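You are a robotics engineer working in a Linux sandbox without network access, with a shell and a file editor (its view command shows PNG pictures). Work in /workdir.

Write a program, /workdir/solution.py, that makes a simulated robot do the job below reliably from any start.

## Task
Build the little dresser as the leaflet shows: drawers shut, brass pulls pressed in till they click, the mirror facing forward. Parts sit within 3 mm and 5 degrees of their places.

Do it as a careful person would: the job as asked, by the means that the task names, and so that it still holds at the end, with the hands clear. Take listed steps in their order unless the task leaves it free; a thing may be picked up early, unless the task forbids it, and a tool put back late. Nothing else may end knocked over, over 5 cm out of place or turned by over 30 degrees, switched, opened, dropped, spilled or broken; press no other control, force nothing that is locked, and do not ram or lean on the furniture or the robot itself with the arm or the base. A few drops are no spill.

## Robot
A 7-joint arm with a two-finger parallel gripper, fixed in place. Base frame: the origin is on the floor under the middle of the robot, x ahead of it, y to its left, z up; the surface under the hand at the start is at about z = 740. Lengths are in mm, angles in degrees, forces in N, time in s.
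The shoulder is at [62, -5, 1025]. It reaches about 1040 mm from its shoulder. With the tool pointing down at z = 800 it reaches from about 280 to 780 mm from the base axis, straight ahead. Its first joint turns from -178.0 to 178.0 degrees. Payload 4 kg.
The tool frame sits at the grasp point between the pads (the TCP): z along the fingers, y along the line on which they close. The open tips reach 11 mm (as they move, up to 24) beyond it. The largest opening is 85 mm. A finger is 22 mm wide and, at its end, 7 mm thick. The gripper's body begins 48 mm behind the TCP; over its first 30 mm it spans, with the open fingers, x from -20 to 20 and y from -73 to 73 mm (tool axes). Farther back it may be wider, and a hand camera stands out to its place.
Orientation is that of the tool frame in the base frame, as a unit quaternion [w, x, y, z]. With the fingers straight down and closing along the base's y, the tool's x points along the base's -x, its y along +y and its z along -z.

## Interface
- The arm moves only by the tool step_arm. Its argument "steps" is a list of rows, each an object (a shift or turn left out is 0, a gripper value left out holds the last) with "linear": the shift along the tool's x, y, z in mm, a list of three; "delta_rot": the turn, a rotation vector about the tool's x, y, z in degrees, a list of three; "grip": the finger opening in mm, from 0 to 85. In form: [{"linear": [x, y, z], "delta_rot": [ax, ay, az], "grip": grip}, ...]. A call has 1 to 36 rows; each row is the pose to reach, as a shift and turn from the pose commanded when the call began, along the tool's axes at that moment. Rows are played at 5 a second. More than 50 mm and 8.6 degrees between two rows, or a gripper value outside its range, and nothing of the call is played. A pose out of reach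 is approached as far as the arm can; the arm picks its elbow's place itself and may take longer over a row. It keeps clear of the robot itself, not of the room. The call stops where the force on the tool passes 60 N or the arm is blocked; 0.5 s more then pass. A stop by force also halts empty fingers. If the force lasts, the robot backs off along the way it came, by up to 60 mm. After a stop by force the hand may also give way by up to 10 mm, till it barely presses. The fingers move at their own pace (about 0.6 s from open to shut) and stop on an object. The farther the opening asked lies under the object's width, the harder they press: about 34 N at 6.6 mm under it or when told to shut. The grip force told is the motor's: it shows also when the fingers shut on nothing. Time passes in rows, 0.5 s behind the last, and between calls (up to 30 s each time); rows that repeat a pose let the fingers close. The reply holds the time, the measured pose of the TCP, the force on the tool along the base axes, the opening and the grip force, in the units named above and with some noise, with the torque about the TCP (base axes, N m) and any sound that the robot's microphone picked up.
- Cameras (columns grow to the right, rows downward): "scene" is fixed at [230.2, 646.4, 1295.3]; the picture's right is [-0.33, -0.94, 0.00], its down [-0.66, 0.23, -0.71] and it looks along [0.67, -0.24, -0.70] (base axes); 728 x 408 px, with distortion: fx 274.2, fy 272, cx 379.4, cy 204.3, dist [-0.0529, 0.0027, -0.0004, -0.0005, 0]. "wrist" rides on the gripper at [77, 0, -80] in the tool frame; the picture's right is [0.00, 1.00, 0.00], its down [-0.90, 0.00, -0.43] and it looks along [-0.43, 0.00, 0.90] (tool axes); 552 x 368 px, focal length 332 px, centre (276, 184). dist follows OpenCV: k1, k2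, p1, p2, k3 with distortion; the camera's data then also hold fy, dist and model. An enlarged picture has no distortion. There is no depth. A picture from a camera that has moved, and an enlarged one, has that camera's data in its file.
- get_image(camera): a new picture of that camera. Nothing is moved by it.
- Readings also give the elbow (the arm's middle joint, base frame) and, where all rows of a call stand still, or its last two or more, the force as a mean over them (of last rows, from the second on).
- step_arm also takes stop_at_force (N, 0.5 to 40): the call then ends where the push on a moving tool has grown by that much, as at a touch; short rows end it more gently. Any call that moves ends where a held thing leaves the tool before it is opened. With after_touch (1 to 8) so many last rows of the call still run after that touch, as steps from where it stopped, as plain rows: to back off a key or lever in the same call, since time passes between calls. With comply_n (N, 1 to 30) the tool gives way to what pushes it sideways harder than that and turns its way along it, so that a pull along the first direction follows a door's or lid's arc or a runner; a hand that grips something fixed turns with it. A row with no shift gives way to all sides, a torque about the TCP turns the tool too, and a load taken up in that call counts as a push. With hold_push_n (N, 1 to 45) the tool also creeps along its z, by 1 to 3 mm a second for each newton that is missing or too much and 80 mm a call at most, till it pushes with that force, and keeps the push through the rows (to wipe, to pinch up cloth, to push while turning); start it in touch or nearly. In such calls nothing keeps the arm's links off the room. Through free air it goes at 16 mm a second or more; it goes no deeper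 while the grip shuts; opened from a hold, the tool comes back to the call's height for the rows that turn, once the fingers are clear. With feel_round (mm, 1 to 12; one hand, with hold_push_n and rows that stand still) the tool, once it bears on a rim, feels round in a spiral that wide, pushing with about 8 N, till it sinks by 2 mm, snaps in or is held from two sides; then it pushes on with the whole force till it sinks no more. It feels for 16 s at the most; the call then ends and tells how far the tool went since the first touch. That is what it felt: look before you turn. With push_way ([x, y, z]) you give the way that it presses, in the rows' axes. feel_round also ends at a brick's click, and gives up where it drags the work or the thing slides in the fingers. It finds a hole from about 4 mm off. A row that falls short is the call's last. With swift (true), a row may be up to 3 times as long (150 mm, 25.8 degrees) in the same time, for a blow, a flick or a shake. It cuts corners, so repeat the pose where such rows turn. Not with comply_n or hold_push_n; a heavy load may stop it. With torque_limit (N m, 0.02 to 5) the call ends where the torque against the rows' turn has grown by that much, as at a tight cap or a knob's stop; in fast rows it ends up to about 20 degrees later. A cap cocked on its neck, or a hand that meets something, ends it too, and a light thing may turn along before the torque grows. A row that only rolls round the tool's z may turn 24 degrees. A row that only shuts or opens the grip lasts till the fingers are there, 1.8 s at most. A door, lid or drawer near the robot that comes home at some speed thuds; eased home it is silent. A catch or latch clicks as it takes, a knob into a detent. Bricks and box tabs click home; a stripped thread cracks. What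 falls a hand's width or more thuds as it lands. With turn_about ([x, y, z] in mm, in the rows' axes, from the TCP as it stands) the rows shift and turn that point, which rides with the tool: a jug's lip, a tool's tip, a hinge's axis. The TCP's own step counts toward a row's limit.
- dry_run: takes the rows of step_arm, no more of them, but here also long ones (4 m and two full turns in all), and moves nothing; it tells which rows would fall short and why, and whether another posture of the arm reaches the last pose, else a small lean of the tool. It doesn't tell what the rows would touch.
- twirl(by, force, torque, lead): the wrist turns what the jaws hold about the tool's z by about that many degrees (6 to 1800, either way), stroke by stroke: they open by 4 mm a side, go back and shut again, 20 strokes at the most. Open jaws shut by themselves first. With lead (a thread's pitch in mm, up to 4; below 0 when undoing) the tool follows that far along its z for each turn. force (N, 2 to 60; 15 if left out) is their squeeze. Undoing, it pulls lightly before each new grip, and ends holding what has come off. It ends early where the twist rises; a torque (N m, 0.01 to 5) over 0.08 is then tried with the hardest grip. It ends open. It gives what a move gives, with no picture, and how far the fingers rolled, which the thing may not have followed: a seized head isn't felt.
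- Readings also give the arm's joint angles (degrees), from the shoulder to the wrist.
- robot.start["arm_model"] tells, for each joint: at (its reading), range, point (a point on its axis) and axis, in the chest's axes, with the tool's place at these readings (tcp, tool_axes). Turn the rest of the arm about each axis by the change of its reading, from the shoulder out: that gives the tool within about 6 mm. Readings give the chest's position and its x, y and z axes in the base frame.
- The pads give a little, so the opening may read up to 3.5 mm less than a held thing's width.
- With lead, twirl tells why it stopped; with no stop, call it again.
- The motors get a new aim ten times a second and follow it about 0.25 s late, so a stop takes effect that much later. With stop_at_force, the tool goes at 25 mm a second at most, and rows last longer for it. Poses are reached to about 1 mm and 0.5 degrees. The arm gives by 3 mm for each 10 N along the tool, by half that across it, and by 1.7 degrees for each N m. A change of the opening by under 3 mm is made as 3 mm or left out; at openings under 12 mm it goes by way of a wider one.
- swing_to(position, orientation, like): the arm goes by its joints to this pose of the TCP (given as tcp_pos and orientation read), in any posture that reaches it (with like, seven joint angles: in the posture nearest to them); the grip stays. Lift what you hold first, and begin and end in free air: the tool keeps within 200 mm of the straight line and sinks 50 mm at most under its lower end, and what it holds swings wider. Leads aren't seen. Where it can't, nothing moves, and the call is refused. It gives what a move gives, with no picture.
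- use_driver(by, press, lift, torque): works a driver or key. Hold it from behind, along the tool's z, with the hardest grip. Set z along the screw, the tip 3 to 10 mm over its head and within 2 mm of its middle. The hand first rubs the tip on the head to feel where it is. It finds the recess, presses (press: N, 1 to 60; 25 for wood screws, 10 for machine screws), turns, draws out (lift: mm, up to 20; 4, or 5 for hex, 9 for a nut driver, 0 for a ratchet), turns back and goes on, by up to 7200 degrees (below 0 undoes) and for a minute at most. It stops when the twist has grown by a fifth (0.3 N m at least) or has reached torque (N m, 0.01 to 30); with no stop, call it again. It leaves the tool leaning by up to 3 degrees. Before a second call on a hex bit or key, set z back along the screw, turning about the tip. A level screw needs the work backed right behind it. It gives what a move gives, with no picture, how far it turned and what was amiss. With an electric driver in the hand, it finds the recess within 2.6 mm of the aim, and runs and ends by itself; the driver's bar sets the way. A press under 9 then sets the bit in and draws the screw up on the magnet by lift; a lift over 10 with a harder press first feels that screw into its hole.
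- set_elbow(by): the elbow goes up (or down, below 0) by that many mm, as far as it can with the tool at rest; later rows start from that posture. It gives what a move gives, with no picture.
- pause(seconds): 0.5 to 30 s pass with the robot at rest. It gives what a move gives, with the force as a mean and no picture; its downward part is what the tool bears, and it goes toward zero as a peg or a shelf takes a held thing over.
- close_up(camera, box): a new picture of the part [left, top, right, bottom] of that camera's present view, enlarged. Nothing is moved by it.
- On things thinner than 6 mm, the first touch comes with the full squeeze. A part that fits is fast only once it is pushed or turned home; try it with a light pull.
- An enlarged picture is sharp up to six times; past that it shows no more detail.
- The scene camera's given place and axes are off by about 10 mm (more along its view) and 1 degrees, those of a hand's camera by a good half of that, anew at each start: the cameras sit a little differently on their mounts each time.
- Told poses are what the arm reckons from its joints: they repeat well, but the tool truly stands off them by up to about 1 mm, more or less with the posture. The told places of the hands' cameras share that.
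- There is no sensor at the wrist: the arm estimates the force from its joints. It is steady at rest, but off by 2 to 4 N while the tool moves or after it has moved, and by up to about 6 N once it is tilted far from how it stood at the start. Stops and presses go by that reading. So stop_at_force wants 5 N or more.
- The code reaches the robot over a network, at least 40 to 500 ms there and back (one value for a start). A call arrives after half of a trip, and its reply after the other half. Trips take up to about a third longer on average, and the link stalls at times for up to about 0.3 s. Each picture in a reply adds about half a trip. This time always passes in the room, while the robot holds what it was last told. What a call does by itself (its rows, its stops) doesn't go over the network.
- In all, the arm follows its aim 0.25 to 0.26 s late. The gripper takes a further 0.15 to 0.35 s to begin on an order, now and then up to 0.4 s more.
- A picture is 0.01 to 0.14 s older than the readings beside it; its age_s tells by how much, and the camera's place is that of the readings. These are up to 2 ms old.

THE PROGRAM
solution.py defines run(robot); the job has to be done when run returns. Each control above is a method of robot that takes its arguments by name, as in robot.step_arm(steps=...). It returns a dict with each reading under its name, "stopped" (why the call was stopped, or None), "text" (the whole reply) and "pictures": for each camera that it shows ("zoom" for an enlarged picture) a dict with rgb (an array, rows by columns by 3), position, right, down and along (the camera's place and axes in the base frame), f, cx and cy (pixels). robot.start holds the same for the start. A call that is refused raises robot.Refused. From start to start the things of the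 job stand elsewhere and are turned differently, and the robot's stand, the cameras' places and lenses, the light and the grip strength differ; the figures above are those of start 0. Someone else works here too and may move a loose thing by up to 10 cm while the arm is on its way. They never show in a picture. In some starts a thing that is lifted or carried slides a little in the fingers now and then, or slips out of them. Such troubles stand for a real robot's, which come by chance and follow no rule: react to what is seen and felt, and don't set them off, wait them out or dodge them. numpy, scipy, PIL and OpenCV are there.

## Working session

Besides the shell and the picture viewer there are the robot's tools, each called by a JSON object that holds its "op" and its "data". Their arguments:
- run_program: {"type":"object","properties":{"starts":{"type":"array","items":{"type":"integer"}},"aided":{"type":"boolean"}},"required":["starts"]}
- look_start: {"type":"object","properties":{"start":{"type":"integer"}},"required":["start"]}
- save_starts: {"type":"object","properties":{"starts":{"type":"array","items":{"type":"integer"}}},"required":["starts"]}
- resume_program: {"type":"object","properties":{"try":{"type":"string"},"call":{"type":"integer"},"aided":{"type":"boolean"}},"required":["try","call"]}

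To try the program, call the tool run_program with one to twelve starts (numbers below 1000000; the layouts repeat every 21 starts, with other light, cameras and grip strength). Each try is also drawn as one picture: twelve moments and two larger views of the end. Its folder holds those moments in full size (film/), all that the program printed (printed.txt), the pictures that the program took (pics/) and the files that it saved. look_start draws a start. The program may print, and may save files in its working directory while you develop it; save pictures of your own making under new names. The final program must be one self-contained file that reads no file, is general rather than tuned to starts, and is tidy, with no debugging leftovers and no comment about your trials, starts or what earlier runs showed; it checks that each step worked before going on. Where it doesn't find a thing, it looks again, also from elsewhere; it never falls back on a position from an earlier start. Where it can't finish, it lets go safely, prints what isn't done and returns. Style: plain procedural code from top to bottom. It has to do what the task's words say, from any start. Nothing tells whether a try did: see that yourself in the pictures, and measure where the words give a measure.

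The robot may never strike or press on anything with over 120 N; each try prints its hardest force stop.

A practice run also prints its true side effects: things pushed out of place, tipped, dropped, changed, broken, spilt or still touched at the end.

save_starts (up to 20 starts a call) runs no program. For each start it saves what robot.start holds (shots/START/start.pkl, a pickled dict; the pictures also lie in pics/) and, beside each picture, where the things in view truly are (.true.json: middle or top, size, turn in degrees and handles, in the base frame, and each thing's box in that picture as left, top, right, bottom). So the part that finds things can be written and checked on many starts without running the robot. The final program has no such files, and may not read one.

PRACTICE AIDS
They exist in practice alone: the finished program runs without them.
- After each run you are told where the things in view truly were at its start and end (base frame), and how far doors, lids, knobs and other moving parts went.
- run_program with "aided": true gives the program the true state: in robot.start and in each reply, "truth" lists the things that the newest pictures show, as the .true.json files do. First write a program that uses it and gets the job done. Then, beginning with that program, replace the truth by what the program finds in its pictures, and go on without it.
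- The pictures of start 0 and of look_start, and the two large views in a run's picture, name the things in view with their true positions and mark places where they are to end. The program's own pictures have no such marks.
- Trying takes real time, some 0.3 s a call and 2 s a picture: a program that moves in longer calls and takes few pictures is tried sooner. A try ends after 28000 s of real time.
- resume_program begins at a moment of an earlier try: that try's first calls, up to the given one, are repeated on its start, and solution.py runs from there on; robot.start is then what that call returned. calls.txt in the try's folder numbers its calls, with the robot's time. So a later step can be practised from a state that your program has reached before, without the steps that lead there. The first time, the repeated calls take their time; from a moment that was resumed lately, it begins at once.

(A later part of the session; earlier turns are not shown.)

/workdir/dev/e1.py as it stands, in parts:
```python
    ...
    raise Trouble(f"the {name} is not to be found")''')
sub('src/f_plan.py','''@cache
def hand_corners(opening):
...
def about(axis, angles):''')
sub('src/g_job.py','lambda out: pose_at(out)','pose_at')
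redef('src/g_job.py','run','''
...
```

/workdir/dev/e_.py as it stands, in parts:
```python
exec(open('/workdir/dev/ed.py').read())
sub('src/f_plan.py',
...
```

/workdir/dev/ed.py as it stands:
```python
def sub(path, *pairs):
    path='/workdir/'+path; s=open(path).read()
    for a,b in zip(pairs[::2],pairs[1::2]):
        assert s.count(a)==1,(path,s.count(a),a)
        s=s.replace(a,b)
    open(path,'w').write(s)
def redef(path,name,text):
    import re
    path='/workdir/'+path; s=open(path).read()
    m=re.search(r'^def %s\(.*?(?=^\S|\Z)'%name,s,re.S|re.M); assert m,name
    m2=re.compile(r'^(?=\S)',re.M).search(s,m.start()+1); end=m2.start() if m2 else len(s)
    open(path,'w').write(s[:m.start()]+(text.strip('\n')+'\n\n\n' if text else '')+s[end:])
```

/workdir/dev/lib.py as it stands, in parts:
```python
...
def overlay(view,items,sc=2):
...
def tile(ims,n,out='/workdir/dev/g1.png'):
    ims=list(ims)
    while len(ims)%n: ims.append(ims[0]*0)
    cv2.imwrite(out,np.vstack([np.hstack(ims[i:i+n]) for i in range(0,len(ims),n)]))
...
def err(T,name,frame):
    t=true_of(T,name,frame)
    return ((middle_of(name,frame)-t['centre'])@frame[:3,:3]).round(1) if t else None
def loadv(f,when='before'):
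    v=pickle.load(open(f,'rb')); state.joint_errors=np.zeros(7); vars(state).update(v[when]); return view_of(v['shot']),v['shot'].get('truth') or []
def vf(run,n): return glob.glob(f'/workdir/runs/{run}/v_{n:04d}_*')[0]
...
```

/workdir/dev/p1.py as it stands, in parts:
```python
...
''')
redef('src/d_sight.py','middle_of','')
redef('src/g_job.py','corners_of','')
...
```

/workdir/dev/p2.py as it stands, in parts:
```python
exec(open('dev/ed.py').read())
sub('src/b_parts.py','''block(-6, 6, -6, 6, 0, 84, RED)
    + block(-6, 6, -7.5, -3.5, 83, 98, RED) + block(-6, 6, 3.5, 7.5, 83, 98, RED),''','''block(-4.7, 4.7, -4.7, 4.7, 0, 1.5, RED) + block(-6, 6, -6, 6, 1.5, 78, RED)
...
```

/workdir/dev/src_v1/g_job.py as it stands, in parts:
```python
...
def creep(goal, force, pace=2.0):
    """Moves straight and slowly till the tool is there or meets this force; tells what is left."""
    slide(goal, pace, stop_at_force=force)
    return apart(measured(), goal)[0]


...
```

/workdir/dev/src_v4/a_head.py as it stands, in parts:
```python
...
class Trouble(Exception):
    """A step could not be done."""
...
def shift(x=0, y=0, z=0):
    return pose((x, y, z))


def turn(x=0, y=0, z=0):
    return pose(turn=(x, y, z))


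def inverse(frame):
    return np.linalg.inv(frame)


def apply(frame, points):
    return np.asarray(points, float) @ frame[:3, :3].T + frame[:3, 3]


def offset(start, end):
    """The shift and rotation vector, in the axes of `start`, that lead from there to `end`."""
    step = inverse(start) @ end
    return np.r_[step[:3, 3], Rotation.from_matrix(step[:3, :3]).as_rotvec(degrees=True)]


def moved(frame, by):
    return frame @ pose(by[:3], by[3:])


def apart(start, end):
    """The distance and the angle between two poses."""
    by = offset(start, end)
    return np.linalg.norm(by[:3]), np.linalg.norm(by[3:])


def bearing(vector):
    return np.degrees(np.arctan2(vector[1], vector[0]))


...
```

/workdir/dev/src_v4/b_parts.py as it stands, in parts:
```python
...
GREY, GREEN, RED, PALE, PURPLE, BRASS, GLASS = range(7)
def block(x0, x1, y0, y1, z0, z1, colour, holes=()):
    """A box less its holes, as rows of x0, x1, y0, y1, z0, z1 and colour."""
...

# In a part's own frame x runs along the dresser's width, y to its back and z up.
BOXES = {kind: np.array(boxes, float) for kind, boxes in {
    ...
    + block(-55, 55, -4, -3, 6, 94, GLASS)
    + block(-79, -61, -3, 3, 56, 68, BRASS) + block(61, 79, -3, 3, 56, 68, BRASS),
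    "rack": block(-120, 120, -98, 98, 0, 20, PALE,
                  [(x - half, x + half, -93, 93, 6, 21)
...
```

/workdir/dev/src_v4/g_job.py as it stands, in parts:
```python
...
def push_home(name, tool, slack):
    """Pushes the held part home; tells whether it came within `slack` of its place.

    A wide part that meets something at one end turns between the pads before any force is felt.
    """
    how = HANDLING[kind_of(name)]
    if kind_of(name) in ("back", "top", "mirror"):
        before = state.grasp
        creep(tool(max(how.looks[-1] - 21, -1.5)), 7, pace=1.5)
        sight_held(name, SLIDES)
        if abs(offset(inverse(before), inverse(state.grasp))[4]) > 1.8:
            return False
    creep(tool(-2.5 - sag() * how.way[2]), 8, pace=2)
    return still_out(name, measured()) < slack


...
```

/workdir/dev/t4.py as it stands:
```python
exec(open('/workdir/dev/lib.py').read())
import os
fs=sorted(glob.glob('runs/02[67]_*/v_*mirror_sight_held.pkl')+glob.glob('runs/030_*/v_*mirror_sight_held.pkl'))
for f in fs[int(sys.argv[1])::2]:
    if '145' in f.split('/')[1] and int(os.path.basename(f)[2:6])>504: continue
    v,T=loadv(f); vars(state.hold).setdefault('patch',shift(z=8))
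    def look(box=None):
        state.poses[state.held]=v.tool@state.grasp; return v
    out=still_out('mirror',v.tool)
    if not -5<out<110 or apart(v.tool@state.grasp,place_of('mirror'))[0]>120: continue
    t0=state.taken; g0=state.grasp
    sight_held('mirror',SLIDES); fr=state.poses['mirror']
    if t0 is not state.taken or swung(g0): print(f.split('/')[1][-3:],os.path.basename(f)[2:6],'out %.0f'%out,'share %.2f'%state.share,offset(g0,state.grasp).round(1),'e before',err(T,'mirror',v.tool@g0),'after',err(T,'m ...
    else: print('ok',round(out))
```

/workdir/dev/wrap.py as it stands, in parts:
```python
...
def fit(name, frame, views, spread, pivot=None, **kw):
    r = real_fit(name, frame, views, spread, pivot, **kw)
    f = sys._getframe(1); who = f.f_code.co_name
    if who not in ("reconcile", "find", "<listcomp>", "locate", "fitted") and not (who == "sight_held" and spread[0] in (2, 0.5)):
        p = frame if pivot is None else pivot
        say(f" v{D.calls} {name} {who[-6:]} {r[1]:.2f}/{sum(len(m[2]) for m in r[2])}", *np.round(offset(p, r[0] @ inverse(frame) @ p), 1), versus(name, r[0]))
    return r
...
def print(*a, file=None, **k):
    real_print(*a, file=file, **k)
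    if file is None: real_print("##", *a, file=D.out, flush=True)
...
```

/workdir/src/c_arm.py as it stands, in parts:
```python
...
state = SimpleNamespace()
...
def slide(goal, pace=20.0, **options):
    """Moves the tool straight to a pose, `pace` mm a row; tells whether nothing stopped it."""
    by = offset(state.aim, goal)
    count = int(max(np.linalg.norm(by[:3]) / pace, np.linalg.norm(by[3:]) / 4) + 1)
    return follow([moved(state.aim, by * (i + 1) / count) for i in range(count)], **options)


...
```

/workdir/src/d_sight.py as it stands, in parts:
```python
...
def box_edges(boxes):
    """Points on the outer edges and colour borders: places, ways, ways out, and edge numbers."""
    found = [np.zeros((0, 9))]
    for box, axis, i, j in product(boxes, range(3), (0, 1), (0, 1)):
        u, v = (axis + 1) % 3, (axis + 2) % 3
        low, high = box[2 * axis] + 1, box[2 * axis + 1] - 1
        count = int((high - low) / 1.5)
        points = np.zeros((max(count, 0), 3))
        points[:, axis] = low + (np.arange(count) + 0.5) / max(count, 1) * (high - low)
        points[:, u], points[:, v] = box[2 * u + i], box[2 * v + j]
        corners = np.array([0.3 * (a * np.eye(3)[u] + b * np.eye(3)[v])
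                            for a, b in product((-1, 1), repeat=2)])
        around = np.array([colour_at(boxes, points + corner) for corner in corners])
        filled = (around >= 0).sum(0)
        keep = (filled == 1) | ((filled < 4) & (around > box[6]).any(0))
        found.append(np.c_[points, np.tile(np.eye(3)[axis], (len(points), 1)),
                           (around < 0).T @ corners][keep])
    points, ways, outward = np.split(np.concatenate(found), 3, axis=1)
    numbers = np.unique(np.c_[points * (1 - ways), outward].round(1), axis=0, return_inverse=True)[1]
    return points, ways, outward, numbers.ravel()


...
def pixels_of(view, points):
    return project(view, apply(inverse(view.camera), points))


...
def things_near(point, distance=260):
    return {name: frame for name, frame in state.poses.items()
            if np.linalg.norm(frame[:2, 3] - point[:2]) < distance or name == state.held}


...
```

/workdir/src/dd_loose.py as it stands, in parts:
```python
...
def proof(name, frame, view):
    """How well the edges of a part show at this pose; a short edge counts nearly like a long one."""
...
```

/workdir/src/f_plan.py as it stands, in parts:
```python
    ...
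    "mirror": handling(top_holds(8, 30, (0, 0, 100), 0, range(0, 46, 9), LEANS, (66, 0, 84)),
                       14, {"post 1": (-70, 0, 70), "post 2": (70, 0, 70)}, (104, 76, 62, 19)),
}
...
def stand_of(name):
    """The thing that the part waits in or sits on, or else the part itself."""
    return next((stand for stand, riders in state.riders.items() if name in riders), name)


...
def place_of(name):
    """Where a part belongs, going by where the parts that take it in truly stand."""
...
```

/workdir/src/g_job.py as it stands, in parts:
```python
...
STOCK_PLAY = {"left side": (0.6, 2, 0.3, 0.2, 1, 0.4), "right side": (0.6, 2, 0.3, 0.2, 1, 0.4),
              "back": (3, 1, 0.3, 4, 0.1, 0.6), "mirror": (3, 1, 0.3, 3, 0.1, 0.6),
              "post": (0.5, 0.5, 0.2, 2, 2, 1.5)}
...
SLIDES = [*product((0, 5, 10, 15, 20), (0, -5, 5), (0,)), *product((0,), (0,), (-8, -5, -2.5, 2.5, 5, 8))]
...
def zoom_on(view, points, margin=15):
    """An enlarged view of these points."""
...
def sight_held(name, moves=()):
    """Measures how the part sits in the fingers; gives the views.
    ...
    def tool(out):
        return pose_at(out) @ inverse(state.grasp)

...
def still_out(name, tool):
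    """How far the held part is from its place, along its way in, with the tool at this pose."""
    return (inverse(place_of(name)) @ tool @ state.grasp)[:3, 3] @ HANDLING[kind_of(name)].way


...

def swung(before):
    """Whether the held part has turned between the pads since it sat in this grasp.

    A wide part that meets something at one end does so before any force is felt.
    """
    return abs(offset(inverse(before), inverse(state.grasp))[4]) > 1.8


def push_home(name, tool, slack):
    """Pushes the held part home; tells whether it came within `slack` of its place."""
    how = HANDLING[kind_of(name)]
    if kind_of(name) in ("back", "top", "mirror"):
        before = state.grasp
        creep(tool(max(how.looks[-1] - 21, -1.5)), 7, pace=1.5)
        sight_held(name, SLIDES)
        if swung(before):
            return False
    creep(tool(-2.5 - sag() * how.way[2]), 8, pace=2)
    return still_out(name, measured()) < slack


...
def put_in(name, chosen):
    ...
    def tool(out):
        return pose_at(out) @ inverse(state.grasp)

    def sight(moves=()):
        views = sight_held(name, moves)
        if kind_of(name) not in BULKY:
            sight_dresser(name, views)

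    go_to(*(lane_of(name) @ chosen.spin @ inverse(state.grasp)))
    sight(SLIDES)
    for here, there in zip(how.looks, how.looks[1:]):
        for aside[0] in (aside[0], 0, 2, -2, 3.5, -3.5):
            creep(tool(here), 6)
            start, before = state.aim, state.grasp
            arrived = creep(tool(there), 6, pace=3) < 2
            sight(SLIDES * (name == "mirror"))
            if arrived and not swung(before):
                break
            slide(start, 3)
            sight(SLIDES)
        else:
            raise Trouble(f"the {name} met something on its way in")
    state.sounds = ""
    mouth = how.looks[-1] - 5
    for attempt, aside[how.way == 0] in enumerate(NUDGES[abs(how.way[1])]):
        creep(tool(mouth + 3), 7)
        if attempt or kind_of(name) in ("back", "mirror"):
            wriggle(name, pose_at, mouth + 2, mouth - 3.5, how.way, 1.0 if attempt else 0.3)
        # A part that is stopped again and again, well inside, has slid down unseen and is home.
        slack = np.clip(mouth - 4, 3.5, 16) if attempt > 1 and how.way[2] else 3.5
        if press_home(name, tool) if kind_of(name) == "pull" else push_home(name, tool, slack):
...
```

```bash
cd /workdir; cat > dev/t7.py <<'EOF'
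exec(open('/workdir/dev/lib.py').read())
ims=[]
for run,n in (('030_start140',547),('030_start145',499),('030_start138',490)):
    v,T=loadv(vf(run,n))
    def look(box=None):
        state.poses[state.held]=v.tool@state.grasp; return v
    pads=v.tool@state.hold.patch@turn(y=bearing(-v.tool[2,2::-2]))
    f0=fit('mirror',v.tool@state.taken,[v],(.5,.7,.6,.3,.5,.3),pads)[0]
    sight_held('mirror',SLIDES); fr=state.poses['mirror']
    for f in (f0,fr):
        im=overlay(v,list({**things_near(f[:3,3]),'mirror':f}.items())[:0]+[('mirror',f)],3)[:,600:1060]; ims.append(im); print(run,proof('mirror',f,v),err(T,'mirror',f))
tile(ims,6)
EOF
python3 dev/t7.py; python3 -c "
import cv2; im=cv2.imread('/workdir/dev/g1.png'); cv2.imwrite('/workdir/dev/g1.png',cv2.resize(im,None,fx=.7,fy=.7,interpolation=cv2.INTER_AREA))"
```

```text
030_start140 7.6508123512599795 [ 0.1  0.1 -1.2]
030_start140 9.22621744159333 [ 0.1  0.4 -1.3]
030_start145 7.409292690593365 [ 1.4 -0.4 -1.1]
030_start145 9.607613445277547 [-0.7 -0.2 -5.6]
030_start138 5.447596319084719 [-1.8  1.  -1.7]
030_start138 8.195608537896197 [-2.6  0.4 -8.5]
```

View /workdir/dev/g1.png

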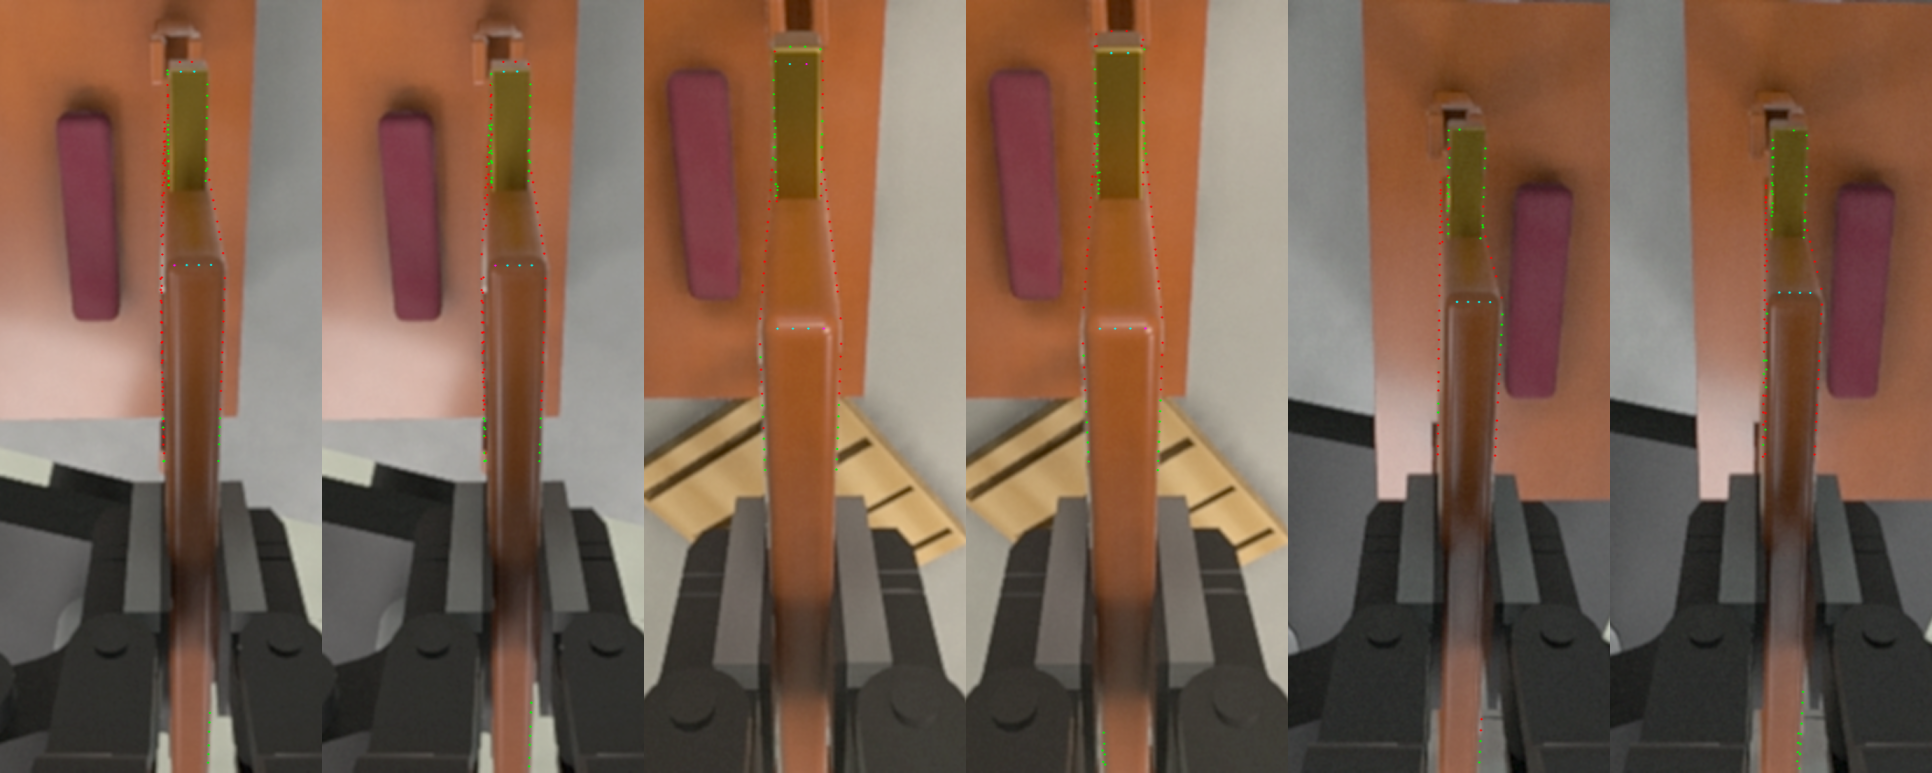

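```bash
cd /workdir; cat > dev/t8.py <<'EOF'
exec(open('/workdir/dev/lib.py').read())
import os
exec(open('dev/variant.py').read())
fs=sorted(glob.glob('runs/02[67]_*/v_*mirror_sight_held.pkl')+glob.glob('runs/030_*/v_*mirror_sight_held.pkl'))
R=[]
for f in fs[int(sys.argv[1])::2]:
    if '145' in f.split('/')[1] and int(os.path.basename(f)[2:6])>504: continue
    v,T=loadv(f); vars(state.hold).setdefault('patch',shift(z=8))
    def look(box=None):
        state.poses[state.held]=v.tool@state.grasp; return v
    g=getattr(state,'at_first',state.taken); fr=v.tool@g
    if not 60<still_out('mirror',v.tool)<110 or apart(fr,place_of('mirror'))[0]>120 or np.abs(err(T,'mirror',fr)).max()>3: continue
    row=[]
    pads=v.tool@state.hold.patch@turn(y=bearing(-v.tool[2,2::-2]))
    for d,by in ((0,0),(6,0),(14,0),(0,5),(0,-5)):
        state.grasp=state.taken=inverse(v.tool)@moved(pads,(0,0,-d,0,by,0))@inverse(pads)@fr
        sight_held('mirror',SLIDES); o=offset(fr@shift(z=50),state.poses['mirror']@shift(z=50)); row.append(o[[0,2,4]])
    print(f.split('/')[1][-3:],os.path.basename(f)[2:6],'cam %.0f'%abs((inverse(fr)@v.camera)[0,3]),*[r.round(1) for r in row],flush=True)
EOF
cat > dev/run8.sh <<'EOF'
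export OMP_NUM_THREADS=1; python3 dev/t8.py 0 > dev/o0.txt & python3 dev/t8.py 1 > dev/o1.txt; wait; cat dev/o0.txt dev/o1.txt | sort > dev/o.txt; [ -n "$1" ] && cat dev/o.txt
python3 - <<'E'
import re,numpy as np
A=np.array([[list(map(float,m.split())) for m in re.findall(r'\[(.*?)\]',l)] for l in open('/workdir/dev/o.txt')])
print('rms',np.sqrt((A**2).mean(0)).round(1).tolist(),'bad',((np.abs(A)>(2,3.5,1.8)).any(2)).sum(0),'of',len(A))
E
EOF
echo > dev/variant.py; time bash dev/run8.sh 1
```

```text
116 0404 cam 107 [0.2 0.6 0.1] [ 1.  -1.9 -0.8] [ 1.2 -2.9 -0.6] [-0.2 -7.   4.1] [ 3.6  1.6 -5.3]
116 0407 cam 107 [0.1 0.6 0.1] [ 0.9 -2.4 -0.5] [ 1.6 -4.1 -1. ] [-0.2 -7.1  4.2] [ 4.   1.9 -5.4]
117 0646 cam 90 [-0.1  0.2  0.2] [ 0.4 -4.4 -0.5] [-1.4 -4.1  0.1] [-3.1 -0.8  4.4] [ 0.5  0.1 -2.6]
117 0649 cam 90 [ 0.1  0.3 -0.1] [-0.3  5.6 -0.1] [-1.6 -0.3  0. ] [-3.  -0.7  4.4] [ 0.  -0.  -0.4]
119 1252 cam 83 [-0.1 -0.4  0.1] [ 0.6 -4.5 -0.4] [ 0.5 -5.  -0.1] [-3.3 -8.7  4.8] [ 3.2  0.4 -4. ]
119 1255 cam 83 [-0.1 -0.3  0. ] [  2.1 -13.8   0.8] [-0.  -1.9  0.4] [ -0.8 -18.    5.2] [ 3.1 -0.1 -4.4]
123 0589 cam 94 [ 0.7 -0.4 -0.9] [ 1.2 -2.7 -0.5] [ 1.1 -2.  -0.7] [-1.8 -1.7  2.7] [ 3.   0.6 -4.3]
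123 0592 cam 94 [-0.9 -0.6  0.6] [ 0.6  0.1 -0.1] [-1.1 -2.2  1.1] [ 0.5 -0.8  0.6] [ 0.6 -1.   0.3]
134 0613 cam 82 [-1.   0.   0.7] [ 0.3 -7.3 -0.3] [ 0.3 -5.3  0. ] [  1.2 -14.5  -5.6] [-3.7  1.   4.8]
134 0616 cam 82 [ 0.  -0.1 -0.2] [0.  5.5 0.7] [-0.1 -4.8 -0.1] [  1.1 -18.1  -6. ] [-4.   0.9  5.4]
135 0544 cam 85 [-0.3  0.1  0.2] [-0.2  5.9  0.1] [-0.6 -5.5  0.1] [ -0.1 -19.   -5.4] [-2.   0.4  4. ]
135 0547 cam 85 [-0.6  0.1  0.4] [-1.7 -4.2  0.9] [-1.  -5.1  0.2] [ -1.4 -20.8  -4.9] [-2.2  0.5  3.8]
136 0524 cam 108 [-1.1 -3.4  0.5] [-1.2 -2.6  0.3] [-0.9 -4.8  0.6] [ -0.8 -16.1   5. ] [ 3.1  1.5 -4.4]
136 0527 cam 108 [-0.5 -5.8  0.4] [-0.6 -5.7  0.4] [-0.6 -5.6  0.4] [ -1.2 -14.7   5. ] [ 3.   1.2 -4.3]
138 0487 cam 92 [-0.2 -0.3  0.2] [0.1 5.5 0. ] [-1.  -7.1  0.1] [  0.2 -10.7  -4.7] [-3.3  1.   4.3]
138 0490 cam 92 [-1.  -7.   0.2] [ -1.4 -11.9  -0.8] [-0.9 -5.7  0.4] [  1.8 -14.5  -5.1] [-3.6  1.   4.7]
139 0438 cam 118 [-0.3 -0.8 -0. ] [-1.6  1.4 -0.5] [-1.7  2.  -0.6] [-3.9 -1.9  4.9] [-1.6 -0.2  0.4]
139 0441 cam 118 [-0.4 -0.2  0.1] [-1.5  1.7 -0.6] [-1.4  1.1 -0.4] [-3.6 -1.7  4.5] [-1.9 -2.1  1.9]
140 0547 cam 92 [  1.2 -18.6  -0.6] [ 2.  -8.8  0.1] [-0.3 -4.1  0.6] [  1.9 -20.1   4.6] [  1.9 -18.3  -5.3]
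140 0550 cam 92 [-0.7 -0.1  0.6] [ 0.  -7.   0.4] [ 3.6 -6.9  0.1] [ -0.5 -19.5   5.1] [  3.9 -18.4  -5. ]
141 0468 cam 118 [ 0.3 -0.2 -0.3] [ 0.6 -3.4 -0.1] [ 0.8 -3.7 -0.1] [ 0.7 -1.  -0.2] [ 0.6 -1.  -0.2]
141 0471 cam 118 [ 0.3 -0.2 -0.2] [ 0.7 -1.3 -0.1] [ 1.  -2.2 -0. ] [ 0.8 -1.3 -0.1] [ 3.5  1.4 -4.9]
142 0495 cam 87 [-0.5  0.4 -0.1] [-0.3  5.8  0.3] [-0.7  0.8 -0.1] [ -0.2 -18.   -5.5] [-3.1  0.5  4.7]
142 0498 cam 87 [-0.5  0.5 -0.2] [-0.4  5.8  0.4] [-0.6  0.8 -0.2] [ -0.4 -16.1  -4.9] [-3.1  0.5  4.7]
144 0549 cam 92 [-0.1 -0.2 -0.4] [ 0.  -1.6 -0.5] [ 0.3 -3.1 -0.2] [ 0.1 -1.2 -0.7] [-0.  -0.3 -1.9]
144 0552 cam 92 [ 0.4  0.2 -0.4] [ 0.2 -3.1 -0.1] [ 0.2 -3.5 -0.1] [-3.4 -0.8  4.4] [ 0.6  1.5 -2. ]
145 0499 cam 95 [-0.2 -8.7 -0.1] [-0.3 -8.4 -0.1] [-0.7 -5.1 -0.4] [  0.8 -12.2   4.1] [-1.4 -3.6  1.5]
145 0502 cam 95 [-0.2 -8.6 -0.2] [-0.8 -4.4 -0.5] [-0.7 -5.2 -0.3] [  0.9 -13.5   4.5] [ 1.2 -1.3 -3.1]
rms [[0.5, 4.6, 0.4], [1.0, 5.8, 0.5], [1.2, 4.2, 0.4], [1.8, 12.5, 4.4], [2.7, 5.0, 3.9]] bad [ 5 17 16 24 24] of 28
real	2m53.151s
user	5m41.963s
sys	0m0.389s
```

```bash
cd /workdir; python3 - <<'EOF'
exec(open('/workdir/dev/ed.py').read())
sub('src/d_sight.py','keep = (filled == 1) | ((filled < 4) & (around > box[6]).any(0))','keep = (filled == 1) | ((filled < 4) & ((around > box[6]).any(0) | (box[6] == BRASS)))')
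EOF
time bash dev/run8.sh 1
```

```text
116 0404 cam 107 [0.2 0.6 0. ] [ 0.2  1.3 -0.1] [ 1.2 -3.1 -0.7] [-0.1 -7.   4.1] [ 3.6  1.6 -5.3]
116 0407 cam 107 [ 0.2  0.2 -0.4] [ 0.9 -2.4 -0.5] [ 1.4 -3.8 -0.8] [-0.2 -7.1  4.2] [ 3.5  1.6 -5. ]
117 0646 cam 90 [-2.1 -1.4  2.3] [ 0.3 -4.6 -0.3] [ 0.3 -5.5 -0.1] [-3.1 -0.8  4.4] [ 0.5 -0.  -2.6]
117 0649 cam 90 [ 0.1  0.2 -0. ] [  0.9 -11.4   1. ] [-1.7 -0.2  0.1] [-3.  -0.9  4.1] [-2.1 -1.7  2.4]
119 1252 cam 83 [ 0.4 -4.9 -0.1] [ 0.2 -4.6 -0. ] [ 0.3 -5.1  0. ] [  0.3 -18.4   4.7] [ 3.2  0.4 -4.1]
119 1255 cam 83 [-0.2 -4.6  0.3] [-0.1 -4.5  0.2] [ 0.1 -5.   0.1] [ -0.9 -20.6   5. ] [ 3.3 -0.  -4.5]
123 0589 cam 94 [ 0.3 -0.6 -0.7] [ 1.1 -2.9 -0.4] [ 1.2 -3.4 -0.3] [-0.8 -2.4  0.8] [ 1.1 -0.4 -2.3]
123 0592 cam 94 [-0.7 -0.5  0.4] [-0.8 -1.   0.6] [-1.  -1.4  1. ] [-1.4 -1.4  1.7] [ 2.4  0.  -4. ]
134 0613 cam 82 [-0.9 -0.   0.6] [-1.1 -0.6  0.6] [-1.  -1.8  0.3] [-1.1 -1.6  0.3] [-1.3  0.3  1.7]
134 0616 cam 82 [ 0.   0.  -0.2] [-1.  -1.   0.5] [-1.  -1.2  0.5] [ -0.2 -14.8  -5.5] [-1.  -1.4  0.4]
135 0544 cam 85 [-0.4  0.1  0.2] [-1.8 -7.5 -0.4] [-1.8 -6.1 -0.1] [ -1.2 -16.7  -4.9] [-0.1 -1.7 -1.8]
135 0547 cam 85 [-1.8 -5.8 -0. ] [-1.5 -4.3 -0.5] [-1.7 -4.7  0.9] [ -1.2 -18.9  -5.4] [-2.2  0.5  3.8]
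136 0524 cam 108 [-1.1 -2.5  0.3] [-1.7  0.2  0. ] [-1.3 -1.2 -0.1] [-2.  -9.9  5.3] [-1.3 -1.2 -0.1]
136 0527 cam 108 [-0.5 -5.8  0.4] [-0.5 -6.7  0.7] [-0.5 -5.4  0.3] [ -1.9 -10.4   5.3] [-1.2 -1.9  0.2]
138 0487 cam 92 [-1.  -9.3 -0.4] [-0.9 -8.7 -0.4] [-0.9 -7.5 -0.1] [ 3.  -1.  -4.1] [ 1.9 -2.5 -2.5]
138 0490 cam 92 [-0.2 -0.2  0.3] [ -1.5 -11.7  -0.7] [-0.9 -6.   0.4] [ 1.5 -3.5 -1.9] [ 1.4 -3.5 -1.9]
139 0438 cam 118 [-0.3 -0.7 -0.1] [-1.3 -1.9  0.9] [-1.7  2.  -0.6] [-3.8 -1.9  4.8] [-2.4 -2.8  2.6]
139 0441 cam 118 [-0.3 -0.2 -0. ] [-1.5  1.8 -0.7] [-1.6  2.1 -0.7] [-3.6 -1.7  4.5] [-1.8 -2.1  1.8]
140 0547 cam 92 [  1.3 -18.6  -0.7] [ 2.  -8.7  0.1] [ 1.9 -7.3 -0.2] [  1.9 -20.    4.6] [  4.1 -18.6  -5.3]
140 0550 cam 92 [-0.7 -0.1  0.6] [ 0.1 -7.1  0.4] [-0.8  2.   0. ] [-1.3 -1.   2.1] [-1.3 -1.   2.1]
141 0468 cam 118 [ 0.4 -0.1 -0.4] [ 0.6 -3.2 -0.1] [ 0.8 -3.7 -0. ] [ -0.7 -10.7   5.5] [ 0.8 -1.  -0.3]
141 0471 cam 118 [ 0.3 -0.2 -0.3] [ 0.3 -3.4  0.1] [ 0.7 -3.6 -0.1] [ 0.8 -1.4 -0.1] [ 3.5  1.5 -4.9]
142 0495 cam 87 [-0.6  0.5 -0.1] [-0.2  5.7  0.3] [-0.6  1.2  0. ] [ -2.3 -17.3  -4.7] [-3.   0.8  4.3]
142 0498 cam 87 [-0.5  0.5 -0.2] [-0.1  5.6  0.2] [-0.8 -0.9 -0.5] [-0.4 -2.7 -2.2] [-3.1  0.6  4.7]
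144 0549 cam 92 [-0.1 -0.8 -0.6] [ 0.2 -4.3  0.1] [ 0.1 -3.6 -0. ] [ 0.1 -0.2 -2.1] [ 0.1 -0.1 -2.1]
144 0552 cam 92 [ 0.8 -8.   1. ] [ 0.4 -5.1  0.1] [ 0.1 -4.   0.1] [-3.4 -0.9  4.2] [-2.3 -1.1  2.4]
145 0499 cam 95 [ 0.3 -0.4 -0.6] [  1.7 -10.6   1.1] [ 1.3 -4.7 -0.9] [  0.6 -14.1   4.9] [ 1.4 -1.2 -3.3]
145 0502 cam 95 [  1.5 -10.5   1.7] [  1.9 -11.1   1.2] [ 0.9 -3.5 -0.3] [  0.7 -12.1   4. ] [ 1.3 -1.3 -3.1]
rms [[0.8, 5.1, 0.7], [1.1, 6.1, 0.5], [1.1, 4.1, 0.5], [1.9, 10.6, 4.1], [2.3, 3.8, 3.2]] bad [ 9 17 15 24 21] of 28
real	3m11.486s
user	6m15.977s
sys	0m0.325s
```

```bash
cd /workdir; cat > dev/t7.py <<'EOF'
exec(open('/workdir/dev/lib.py').read())
ims=[]
for run,n in (('030_start140',548),('030_start145',500),('030_start138',488),('030_start141',470-1)):
    v,T=loadv(vf(run,n)); 
    pads=v.tool@state.hold.patch@turn(y=bearing(-v.tool[2,2::-2]))
    f0=fit('mirror',v.tool@state.at_first,[v],(1.5,.7,.1,.3,.1,.3),pads)[0]
    im=overlay(v,[('mirror',f0)],2); p=pixels_of(v,apply(f0,[(-70,0,68),(70,0,68)])); x=int(np.clip(2*p[np.abs(p-(276,184)).sum(1).argmin(),0],220,880))
    ims.append(im[:,x-220:x+220]); print(run,v.focus,err(T,'mirror',f0))
tile(ims,4)
EOF
python3 dev/t7.py
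```

```text
030_start140 553.1 [ 0.3  0.5 -1.3]
030_start145 968.4 [ 1.5 -0.3 -1.1]
030_start138 553.1 [-1.3 -0.3 -1.3]
030_start141 1018.5 [ 0.3 -0.1 -1.7]
```

View /workdir/dev/g1.png

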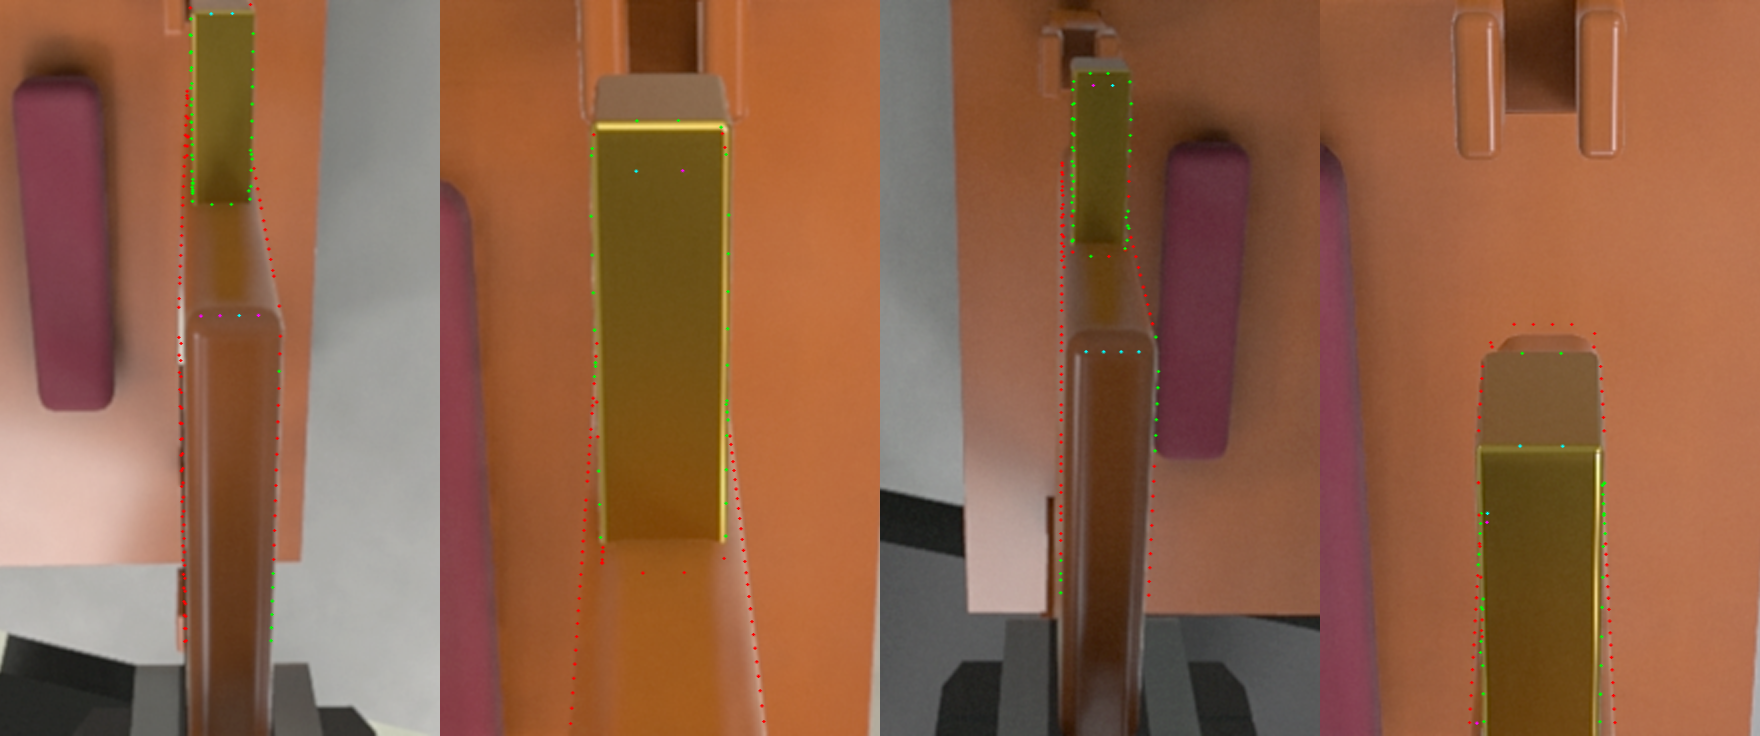

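```bash
cd /workdir; python3 - <<'EOF'
exec(open('/workdir/dev/ed.py').read())
sub('src/b_parts.py','''    + block(-79, -61, -3, 3, 56, 68, BRASS) + block(61, 79, -3, 3, 56, 68, BRASS),
''','''    + mirror_pin(-1) + mirror_pin(1),
''','''# In a part's own frame x runs''','''def mirror_pin(side):
    """A brass pin; its end face, seen at a slant, mirrors the surroundings."""
    return (block(61 * side, 78.7 * side, -3, 3, 56, 68, BRASS)
            + block(78.7 * side, 79.1 * side, -3, 3, 56, 68, GLASS))


# In a part's own frame x runs''')
EOF
time bash dev/run8.sh 1
```

```text
116 0404 cam 107 [0.2 0.6 0. ] [ 1.9 -5.1 -1.2] [ 1.2 -3.3 -0.8] [ 0.1 -7.4  4.2] [ 2.7  0.8 -4.6]
116 0407 cam 107 [ 0.2  0.1 -0.4] [ 1.4 -3.7 -1.1] [ 1.7 -4.7 -1.1] [ 0.1 -1.8  1.2] [ 1.4 -0.5 -2.6]
117 0646 cam 90 [-1.6 -0.5  0.2] [-1.4  0.4 -0.2] [-1.5 -2.2  0.5] [-1.4 -0.7  0. ] [-2.2 -1.2  2.2]
117 0649 cam 90 [-1.8 -0.1  1. ] [-1.4  0.4 -0.3] [-1.4 -2.4  0.5] [ -1.9 -15.9   4.5] [-2.1 -1.5  2.3]
119 1252 cam 83 [-0.1 -0.3  0.1] [ 0.  -4.6  0.1] [ 0.1 -5.1  0.2] [-6.7 -5.7  5. ] [-1.8 -0.2 -5.5]
119 1255 cam 83 [-0.  -4.8  0.2] [ 0.  -4.3  0. ] [ 0.  -5.2  0.3] [-3.3 -0.5  4.2] [ 3.3 -0.  -4.6]
123 0589 cam 94 [-0.5 -0.6 -0.2] [ 1.3 -6.5  0.8] [-0.4 -4.2  0.2] [-1.1 -8.3  4.2] [-0.8 -2.1  0.7]
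123 0592 cam 94 [-1.  -0.5  0.6] [-1.  -0.9  0.5] [-1.  -1.4  0.6] [-1.  -0.9  0.4] [-1.  -0.8  0.5]
134 0613 cam 82 [ 0.2 -0.1 -0.3] [ 0.1 -7.  -0.1] [ 0.1 -4.9 -0.3] [  1.2 -19.   -5.5] [-1.5  0.2  2.4]
134 0616 cam 82 [-0.1  0.  -0.1] [-0.4 -3.3 -0.4] [-0.2 -5.  -0.3] [  1.5 -18.9  -5.6] [-0.2 -0.5 -0.1]
135 0544 cam 85 [-0.4  0.1  0.2] [-0.1  5.6  0.3] [-0.5 -0.7  0.1] [-0.2  0.5 -0.4] [-0.2  0.5 -0.5]
135 0547 cam 85 [-0.5  0.1  0.3] [-1.  -4.   0.5] [-1.  -6.1 -0. ] [ -0.3 -11.9  -4.6] [-2.2  0.5  3.8]
136 0524 cam 108 [-1.4 -0.1 -0.4] [-1.1 -2.6  0.3] [-1.1 -2.8  0.3] [-2.  -6.9  4.2] [-1.4 -1.1 -0.1]
136 0527 cam 108 [-0.7 -4.4  0.1] [-0.5 -6.8  0.7] [-0.5 -6.   0.5] [ -1.8 -10.2   5.2] [-1.4 -1.6  0.2]
138 0487 cam 92 [ 1.3 -0.6 -0.9] [-0.3  5.1  4.7] [ 1.1 -1.3 -0.1] [  1.9 -10.4  -4. ] [ 1.2 -1.2 -0.1]
138 0490 cam 92 [ 1.2 -0.6 -0.8] [ 0.8 -4.4 -0.7] [ 0.8 -5.  -0.8] [  1.8 -14.1  -4.9] [ 1.7 -3.2 -2. ]
139 0438 cam 118 [-0.8 -1.   0.3] [-1.2 -0.9  0.5] [ 0.4 -4.3 -0.5] [-3.8 -1.7  4.9] [-1.8 -2.9  2.3]
139 0441 cam 118 [-0.6 -0.8 -0. ] [-1.3  1.2 -0.5] [-1.1  0.8 -0.4] [-1.4 -8.4  4.5] [-1.   0.4 -0.4]
140 0547 cam 92 [-0.7  0.1  0.5] [-0.5  0.7 -0.6] [-0.3 -3.8  0.5] [  2.  -20.2   4.6] [  1.5 -14.1  -4.9]
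140 0550 cam 92 [-0.8  0.   0.5] [-0.9  1.   0.4] [-0.6 -0.8 -0. ] [-1.3 -0.5  1.9] [-1.3 -0.6  1.9]
141 0468 cam 118 [ 0.2 -0.2 -0.3] [ 0.4 -3.6 -0. ] [ 0.4 -4.   0.2] [ 0.9 -0.7 -1.9] [ 0.9 -0.8 -1.9]
141 0471 cam 118 [ 0.2 -0.3 -0.3] [ 0.1 -3.3  0.2] [ 0.1 -3.7  0.3] [-2.4 -1.8  2.8] [ 3.3  1.4 -4.7]
142 0495 cam 87 [-0.7  0.5 -0. ] [-0.8 -0.  -0.2] [-0.7 -0.7 -0.6] [-1.5  1.2  1.8] [-0.3 -1.6 -1.7]
142 0498 cam 87 [-0.7  0.5  0. ] [-0.5  5.8  0.4] [-0.7  0.5 -0.1] [-1.6  1.   1.7] [-3.   0.7  4.6]
144 0549 cam 92 [-0.9 -0.8  0. ] [-1.3  0.6 -0.3] [-1.2 -0.5 -0. ] [-2.  -1.1  1.6] [-2.2 -1.4  2. ]
144 0552 cam 92 [-0.2 -0.   0.1] [-1.2 -2.6  0.7] [-1.8  2.5 -0.2] [-3.8 -1.   4.5] [-1.4  0.  -0. ]
145 0499 cam 95 [-1.2 -0.9  0.6] [  0.1 -12.2  -0.1] [-0.8 -4.3  0.4] [  0.8 -14.3   4.8] [ 4.1  1.  -5.7]
145 0502 cam 95 [-1.2 -0.9  0.5] [-1.6 -1.1  0.9] [-0.6 -6.3 -0.2] [  0.7 -13.8   4.7] [-1.5 -0.4  0.5]
rms [[0.8, 1.3, 0.4], [1.0, 4.4, 1.0], [0.9, 3.8, 0.4], [2.2, 9.7, 3.9], [1.9, 2.9, 2.9]] bad [ 2 14 15 21 17] of 28
real	3m14.827s
user	6m25.803s
sys	0m0.355s
```

```bash
cd /workdir; cat > dev/t9.py <<'EOF'
exec(open('/workdir/dev/lib.py').read())
import os
runs=sorted(glob.glob('runs/02[67]_*')+glob.glob('runs/030_*'))
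for run in runs[int(sys.argv[1])::2]:
  for f in sorted(glob.glob(run+'/v_*mirror_sight_held.pkl')):
    n=int(os.path.basename(f)[2:6])
    if '145' in run and n>504: continue
    v,T=loadv(f); vars(state.hold).setdefault('patch',shift(z=8))
    g=getattr(state,'at_first',state.taken); fr=v.tool@g
    if not -5<still_out('mirror',v.tool)<110 or apart(fr,place_of('mirror'))[0]>120 or np.abs(err(T,'mirror',fr)).max()>3: continue
    pads=v.tool@state.hold.patch@turn(y=bearing(-v.tool[2,2::-2])); row=[]
    for by in (0,4,-4,9,-9):
        st=moved(pads,(0,0,0,0,by,0))@inverse(pads)@fr
        c=[fit('mirror',moved(pads,(0,0,0,0,b,0))@inverse(pads)@st,[v],(.2,.7,.2,.3,2,.3),pads)[0] for b in (0,-3,3,-6,6,-10,10)]
        p=[proof('mirror',x,v) for x in c]
        row.append(offset(fr,c[int(np.argmax(p))])[4])
    print(run[-3:],n,'out %3.0f'%still_out('mirror',v.tool),np.round(row,1),flush=True)
EOF
export OMP_NUM_THREADS=1; time (python3 dev/t9.py 0 > dev/o0.txt & python3 dev/t9.py 1 > dev/o1.txt; wait); cat dev/o0.txt dev/o1.txt | sort
```

```text
116 404 out 104 [ 0.3  0.4  0.3  0.2 -0.2]
116 407 out  75 [-0.8 -0.7 -0.6  0.4 -0.7]
116 410 out  19 [1.8 1.8 1.7 2.9 1. ]
116 416 out   1 [1.3 1.3 1.6 1.4 1.3]
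117 646 out 104 [0.2 2.3 3.5 3.2 2.5]
117 649 out  74 [6.6 2.9 3.4 6.5 3.3]
117 652 out  20 [7.4 3.4 3.4 6.2 2.2]
117 658 out  -2 [2.8 2.7 2.8 2.8 2.7]
119 1252 out 104 [ 3.2  3.2 -0.   3.1 -8.9]
119 1255 out  75 [ 0.7  0.2  0.5  0.6 -4.9]
119 1258 out  20 [2.5 2.6 2.5 2.8 0. ]
119 1264 out   0 [ 4.   2.8  0.6  3.2 -0.5]
123 589 out 104 [ 1.1  1.2 -3.1  1.2 -2.1]
123 592 out  75 [2.  2.1 2.  2.1 1.2]
123 595 out  19 [2.  2.1 1.9 2.  1.8]
123 601 out   0 [ 1.8  1.9  2.1  2.1 -1.6]
134 613 out 104 [-0.4 -0.3 -0.4 -0.5 -0.4]
134 616 out  75 [-0.2  0.1 -0.2 -0.  -0. ]
134 619 out  19 [-0.6 -0.7 -0.5 -0.7 -0.6]
134 625 out   1 [0.4 0.4 0.3 0.4 0.4]
135 544 out 104 [1.2 0.9 1.2 0.4 1.2]
135 547 out  75 [0.3 1.3 0.8 1.4 1.2]
135 550 out  19 [ 1.5  1.5  1.5 -0.4  1.5]
135 556 out  -0 [1.4 1.5 1.4 1.3 1.3]
136 524 out 104 [ 0.6 -0.8 -0.7 -0.5 -4.2]
136 527 out  76 [-0.2 -3.7 -0.2 -0.4 -4. ]
136 530 out  19 [-3.9 -3.9 -3.9  5.2 -3.9]
136 536 out  -2 [0.  1.7 1.7 1.7 1.6]
138 487 out 104 [-1.8 -2.1 -2.2 -2.3 -2.1]
138 490 out  75 [ 0.9 -2.2  1.   1.  -2. ]
138 493 out  19 [-3.7 -3.7 -2.1 -3.6 -0.1]
138 499 out   0 [ 0.1  0.4 -1.5 -1.9 -0.6]
139 438 out 104 [ 8.2  9.1  6.7 10.4  3.7]
139 441 out  75 [-0.3  2.7 -0.3  7.4 -0.3]
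139 444 out  19 [ 7.   7.6  6.1  6.8 -0. ]
139 450 out  -0 [-0.3 -0.2 -0.4 -0.3 -0.2]
140 547 out 104 [0.8 1.8 0.8 1.9 0.9]
140 550 out  75 [1.6 1.5 1.6 1.9 1.8]
140 553 out  19 [0.7 0.6 0.6 0.7 0.6]
140 559 out  -2 [0.7 0.7 0.6 0.6 0.6]
140 562 out  18 [0.7 0.5 0.7 0.6 0.5]
140 568 out  -1 [-1.5  0.7  0.9  0.8  0.9]
141 468 out 104 [-0.4 -0.5 -0.5 -0.5 -0.5]
141 471 out  75 [-0.4 -0.4 -0.4 -0.4 -0.8]
141 474 out  19 [2.5 2.5 2.5 2.6 1.7]
141 480 out  -0 [1.7 2.7 2.6 2.6 2.3]
141 483 out  18 [2.6 2.7 2.6 2.7 1.7]
141 489 out   0 [3.6 3.5 3.6 3.6 1.5]
142 495 out 104 [1.9 2.6 2.5 1.4 2. ]
142 498 out  75 [2.2 2.1 1.5 1.3 1.2]
142 501 out  19 [2.7 2.8 2.7 1.  2.8]
142 507 out   1 [ 0.9 -2.  -1.9  1.   0.9]
144 549 out 104 [ 0.6 -1.6  0.7  0.7  0.6]
144 552 out  75 [ 1.9  2.1  1.6  4.6 -1.4]
144 555 out  19 [4.1 4.5 2.8 2.5 0.2]
144 561 out  -0 [3.8 3.9 3.8 3.8 1.9]
145 499 out 104 [-1.  -1.   0.1 -1.  -1.9]
145 502 out  75 [ 2.   2.3  2.   2.3 -1.1]
real	2m21.814s
user	3m56.356s
sys	0m0.251s
```

```bash
cd /workdir; cat > dev/e_.py <<'EOF'
exec(open('/workdir/dev/ed.py').read())
sub('src/f_plan.py','(104, 76, 62, 19))','(104, 78, 19))')
sub('src/g_job.py',
'''        for aside[0] in (aside[0], 0, 2, -2, 3.5, -3.5):
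            creep(tool(here), 6)
            start, before = state.aim, state.grasp
            arrived = creep(tool(there), 6, pace=3) < 2
            sight(SLIDES * (name == "mirror"))
            if arrived and not swung(before):
                break
            slide(start, 3)
            sight(SLIDES)
        else:
            raise Trouble(f"the {name} met something on its way in")
''','''        if creep(tool(here), 6) > 2 or creep(tool(there), 6, pace=3) > 2:
            slide(tool(how.looks[0]), 3)
            raise Trouble(f"the {name} met something on its way in")
        sight()
''',
'''def swung(before):
    """Whether the held part has turned between the pads since it sat in this grasp.

    A wide part that meets something at one end does so before any force is felt.
    """
    return abs(offset(inverse(before), inverse(state.grasp))[4]) > 1.8


def push_home(name, tool, slack):
    """Pushes the held part home; tells whether it came within `slack` of its place."""
''','''def push_home(name, tool, slack):
    """Pushes the held part home; tells whether it came within `slack` of its place.

    A wide part that meets something at one end turns between the pads before any force is felt.
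    """
''','''        if swung(before):
''','''        if abs(offset(inverse(before), inverse(state.grasp))[4]) > 1.8:
''')
EOF
python3 dev/e_.py; sed -i 's/if t0 is not state.taken or swung(g0)/if t0 is not state.taken/' dev/t4.py; cat > dev/t6.py <<'EOF'
exec(open('/workdir/dev/lib.py').read())
import os
fs=sorted(glob.glob('runs/02[67]_*/v_*mirror_sight_stock.pkl')+glob.glob('runs/030_*/v_*mirror_sight_stock.pkl'))
for f in fs[int(sys.argv[1])::2]:
    b=os.path.basename(f); name='mirror'
    z=glob.glob(os.path.dirname(f)+f'/v_{int(b[2:6])+1:04d}_*zoom_on.pkl')
    if not z: continue
    v0,T=loadv(f); v1,_=loadv(z[0]); views=[v0,v1]
    if stand_of(name)!='rack' or state.stances[name][2,2]<.99: continue
    fr,share,_=fit(name,state.poses[name],views,STOCK_PLAY[name]); s=np.sign((inverse(fr)@v0.camera)[0,3])
    print(f.split('/')[1][-3:],b[2:6],'%.2f'%share,'toward camera: prior %.1f fit %.1f'%(s*err(T,name,state.poses[name])[0],s*err(T,name,fr)[0]),flush=True)
EOF
export OMP_NUM_THREADS=1; python3 dev/t6.py 0 > dev/o0.txt & python3 dev/t6.py 1 > dev/o1.txt; wait; cat dev/o0.txt dev/o1.txt | sort
```

```text
116 0392 0.91 toward camera: prior 2.2 fit 2.4
117 0635 0.94 toward camera: prior 0.0 fit -0.0
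118 0638 0.93 toward camera: prior 0.2 fit -0.9
119 1241 0.94 toward camera: prior -0.1 fit 0.0
120 0467 0.94 toward camera: prior 0.5 fit 0.0
122 0583 0.86 toward camera: prior 0.4 fit 0.0
122 0679 0.84 toward camera: prior -3.8 fit -5.6
123 0577 0.91 toward camera: prior 1.3 fit 1.6
134 0603 0.94 toward camera: prior 0.3 fit 0.3
135 0533 0.85 toward camera: prior 0.4 fit 0.3
136 0513 0.93 toward camera: prior -0.5 fit -0.3
138 0476 0.92 toward camera: prior -0.2 fit -0.3
139 0427 0.92 toward camera: prior -0.1 fit -0.3
140 0536 0.93 toward camera: prior -0.0 fit -0.0
141 0456 0.92 toward camera: prior 0.3 fit 0.6
142 0484 0.90 toward camera: prior 0.9 fit 0.8
144 0537 0.93 toward camera: prior -0.3 fit 0.2
145 0487 0.89 toward camera: prior 0.8 fit 0.2
145 0594 0.85 toward camera: prior -10.9 fit -11.4
```

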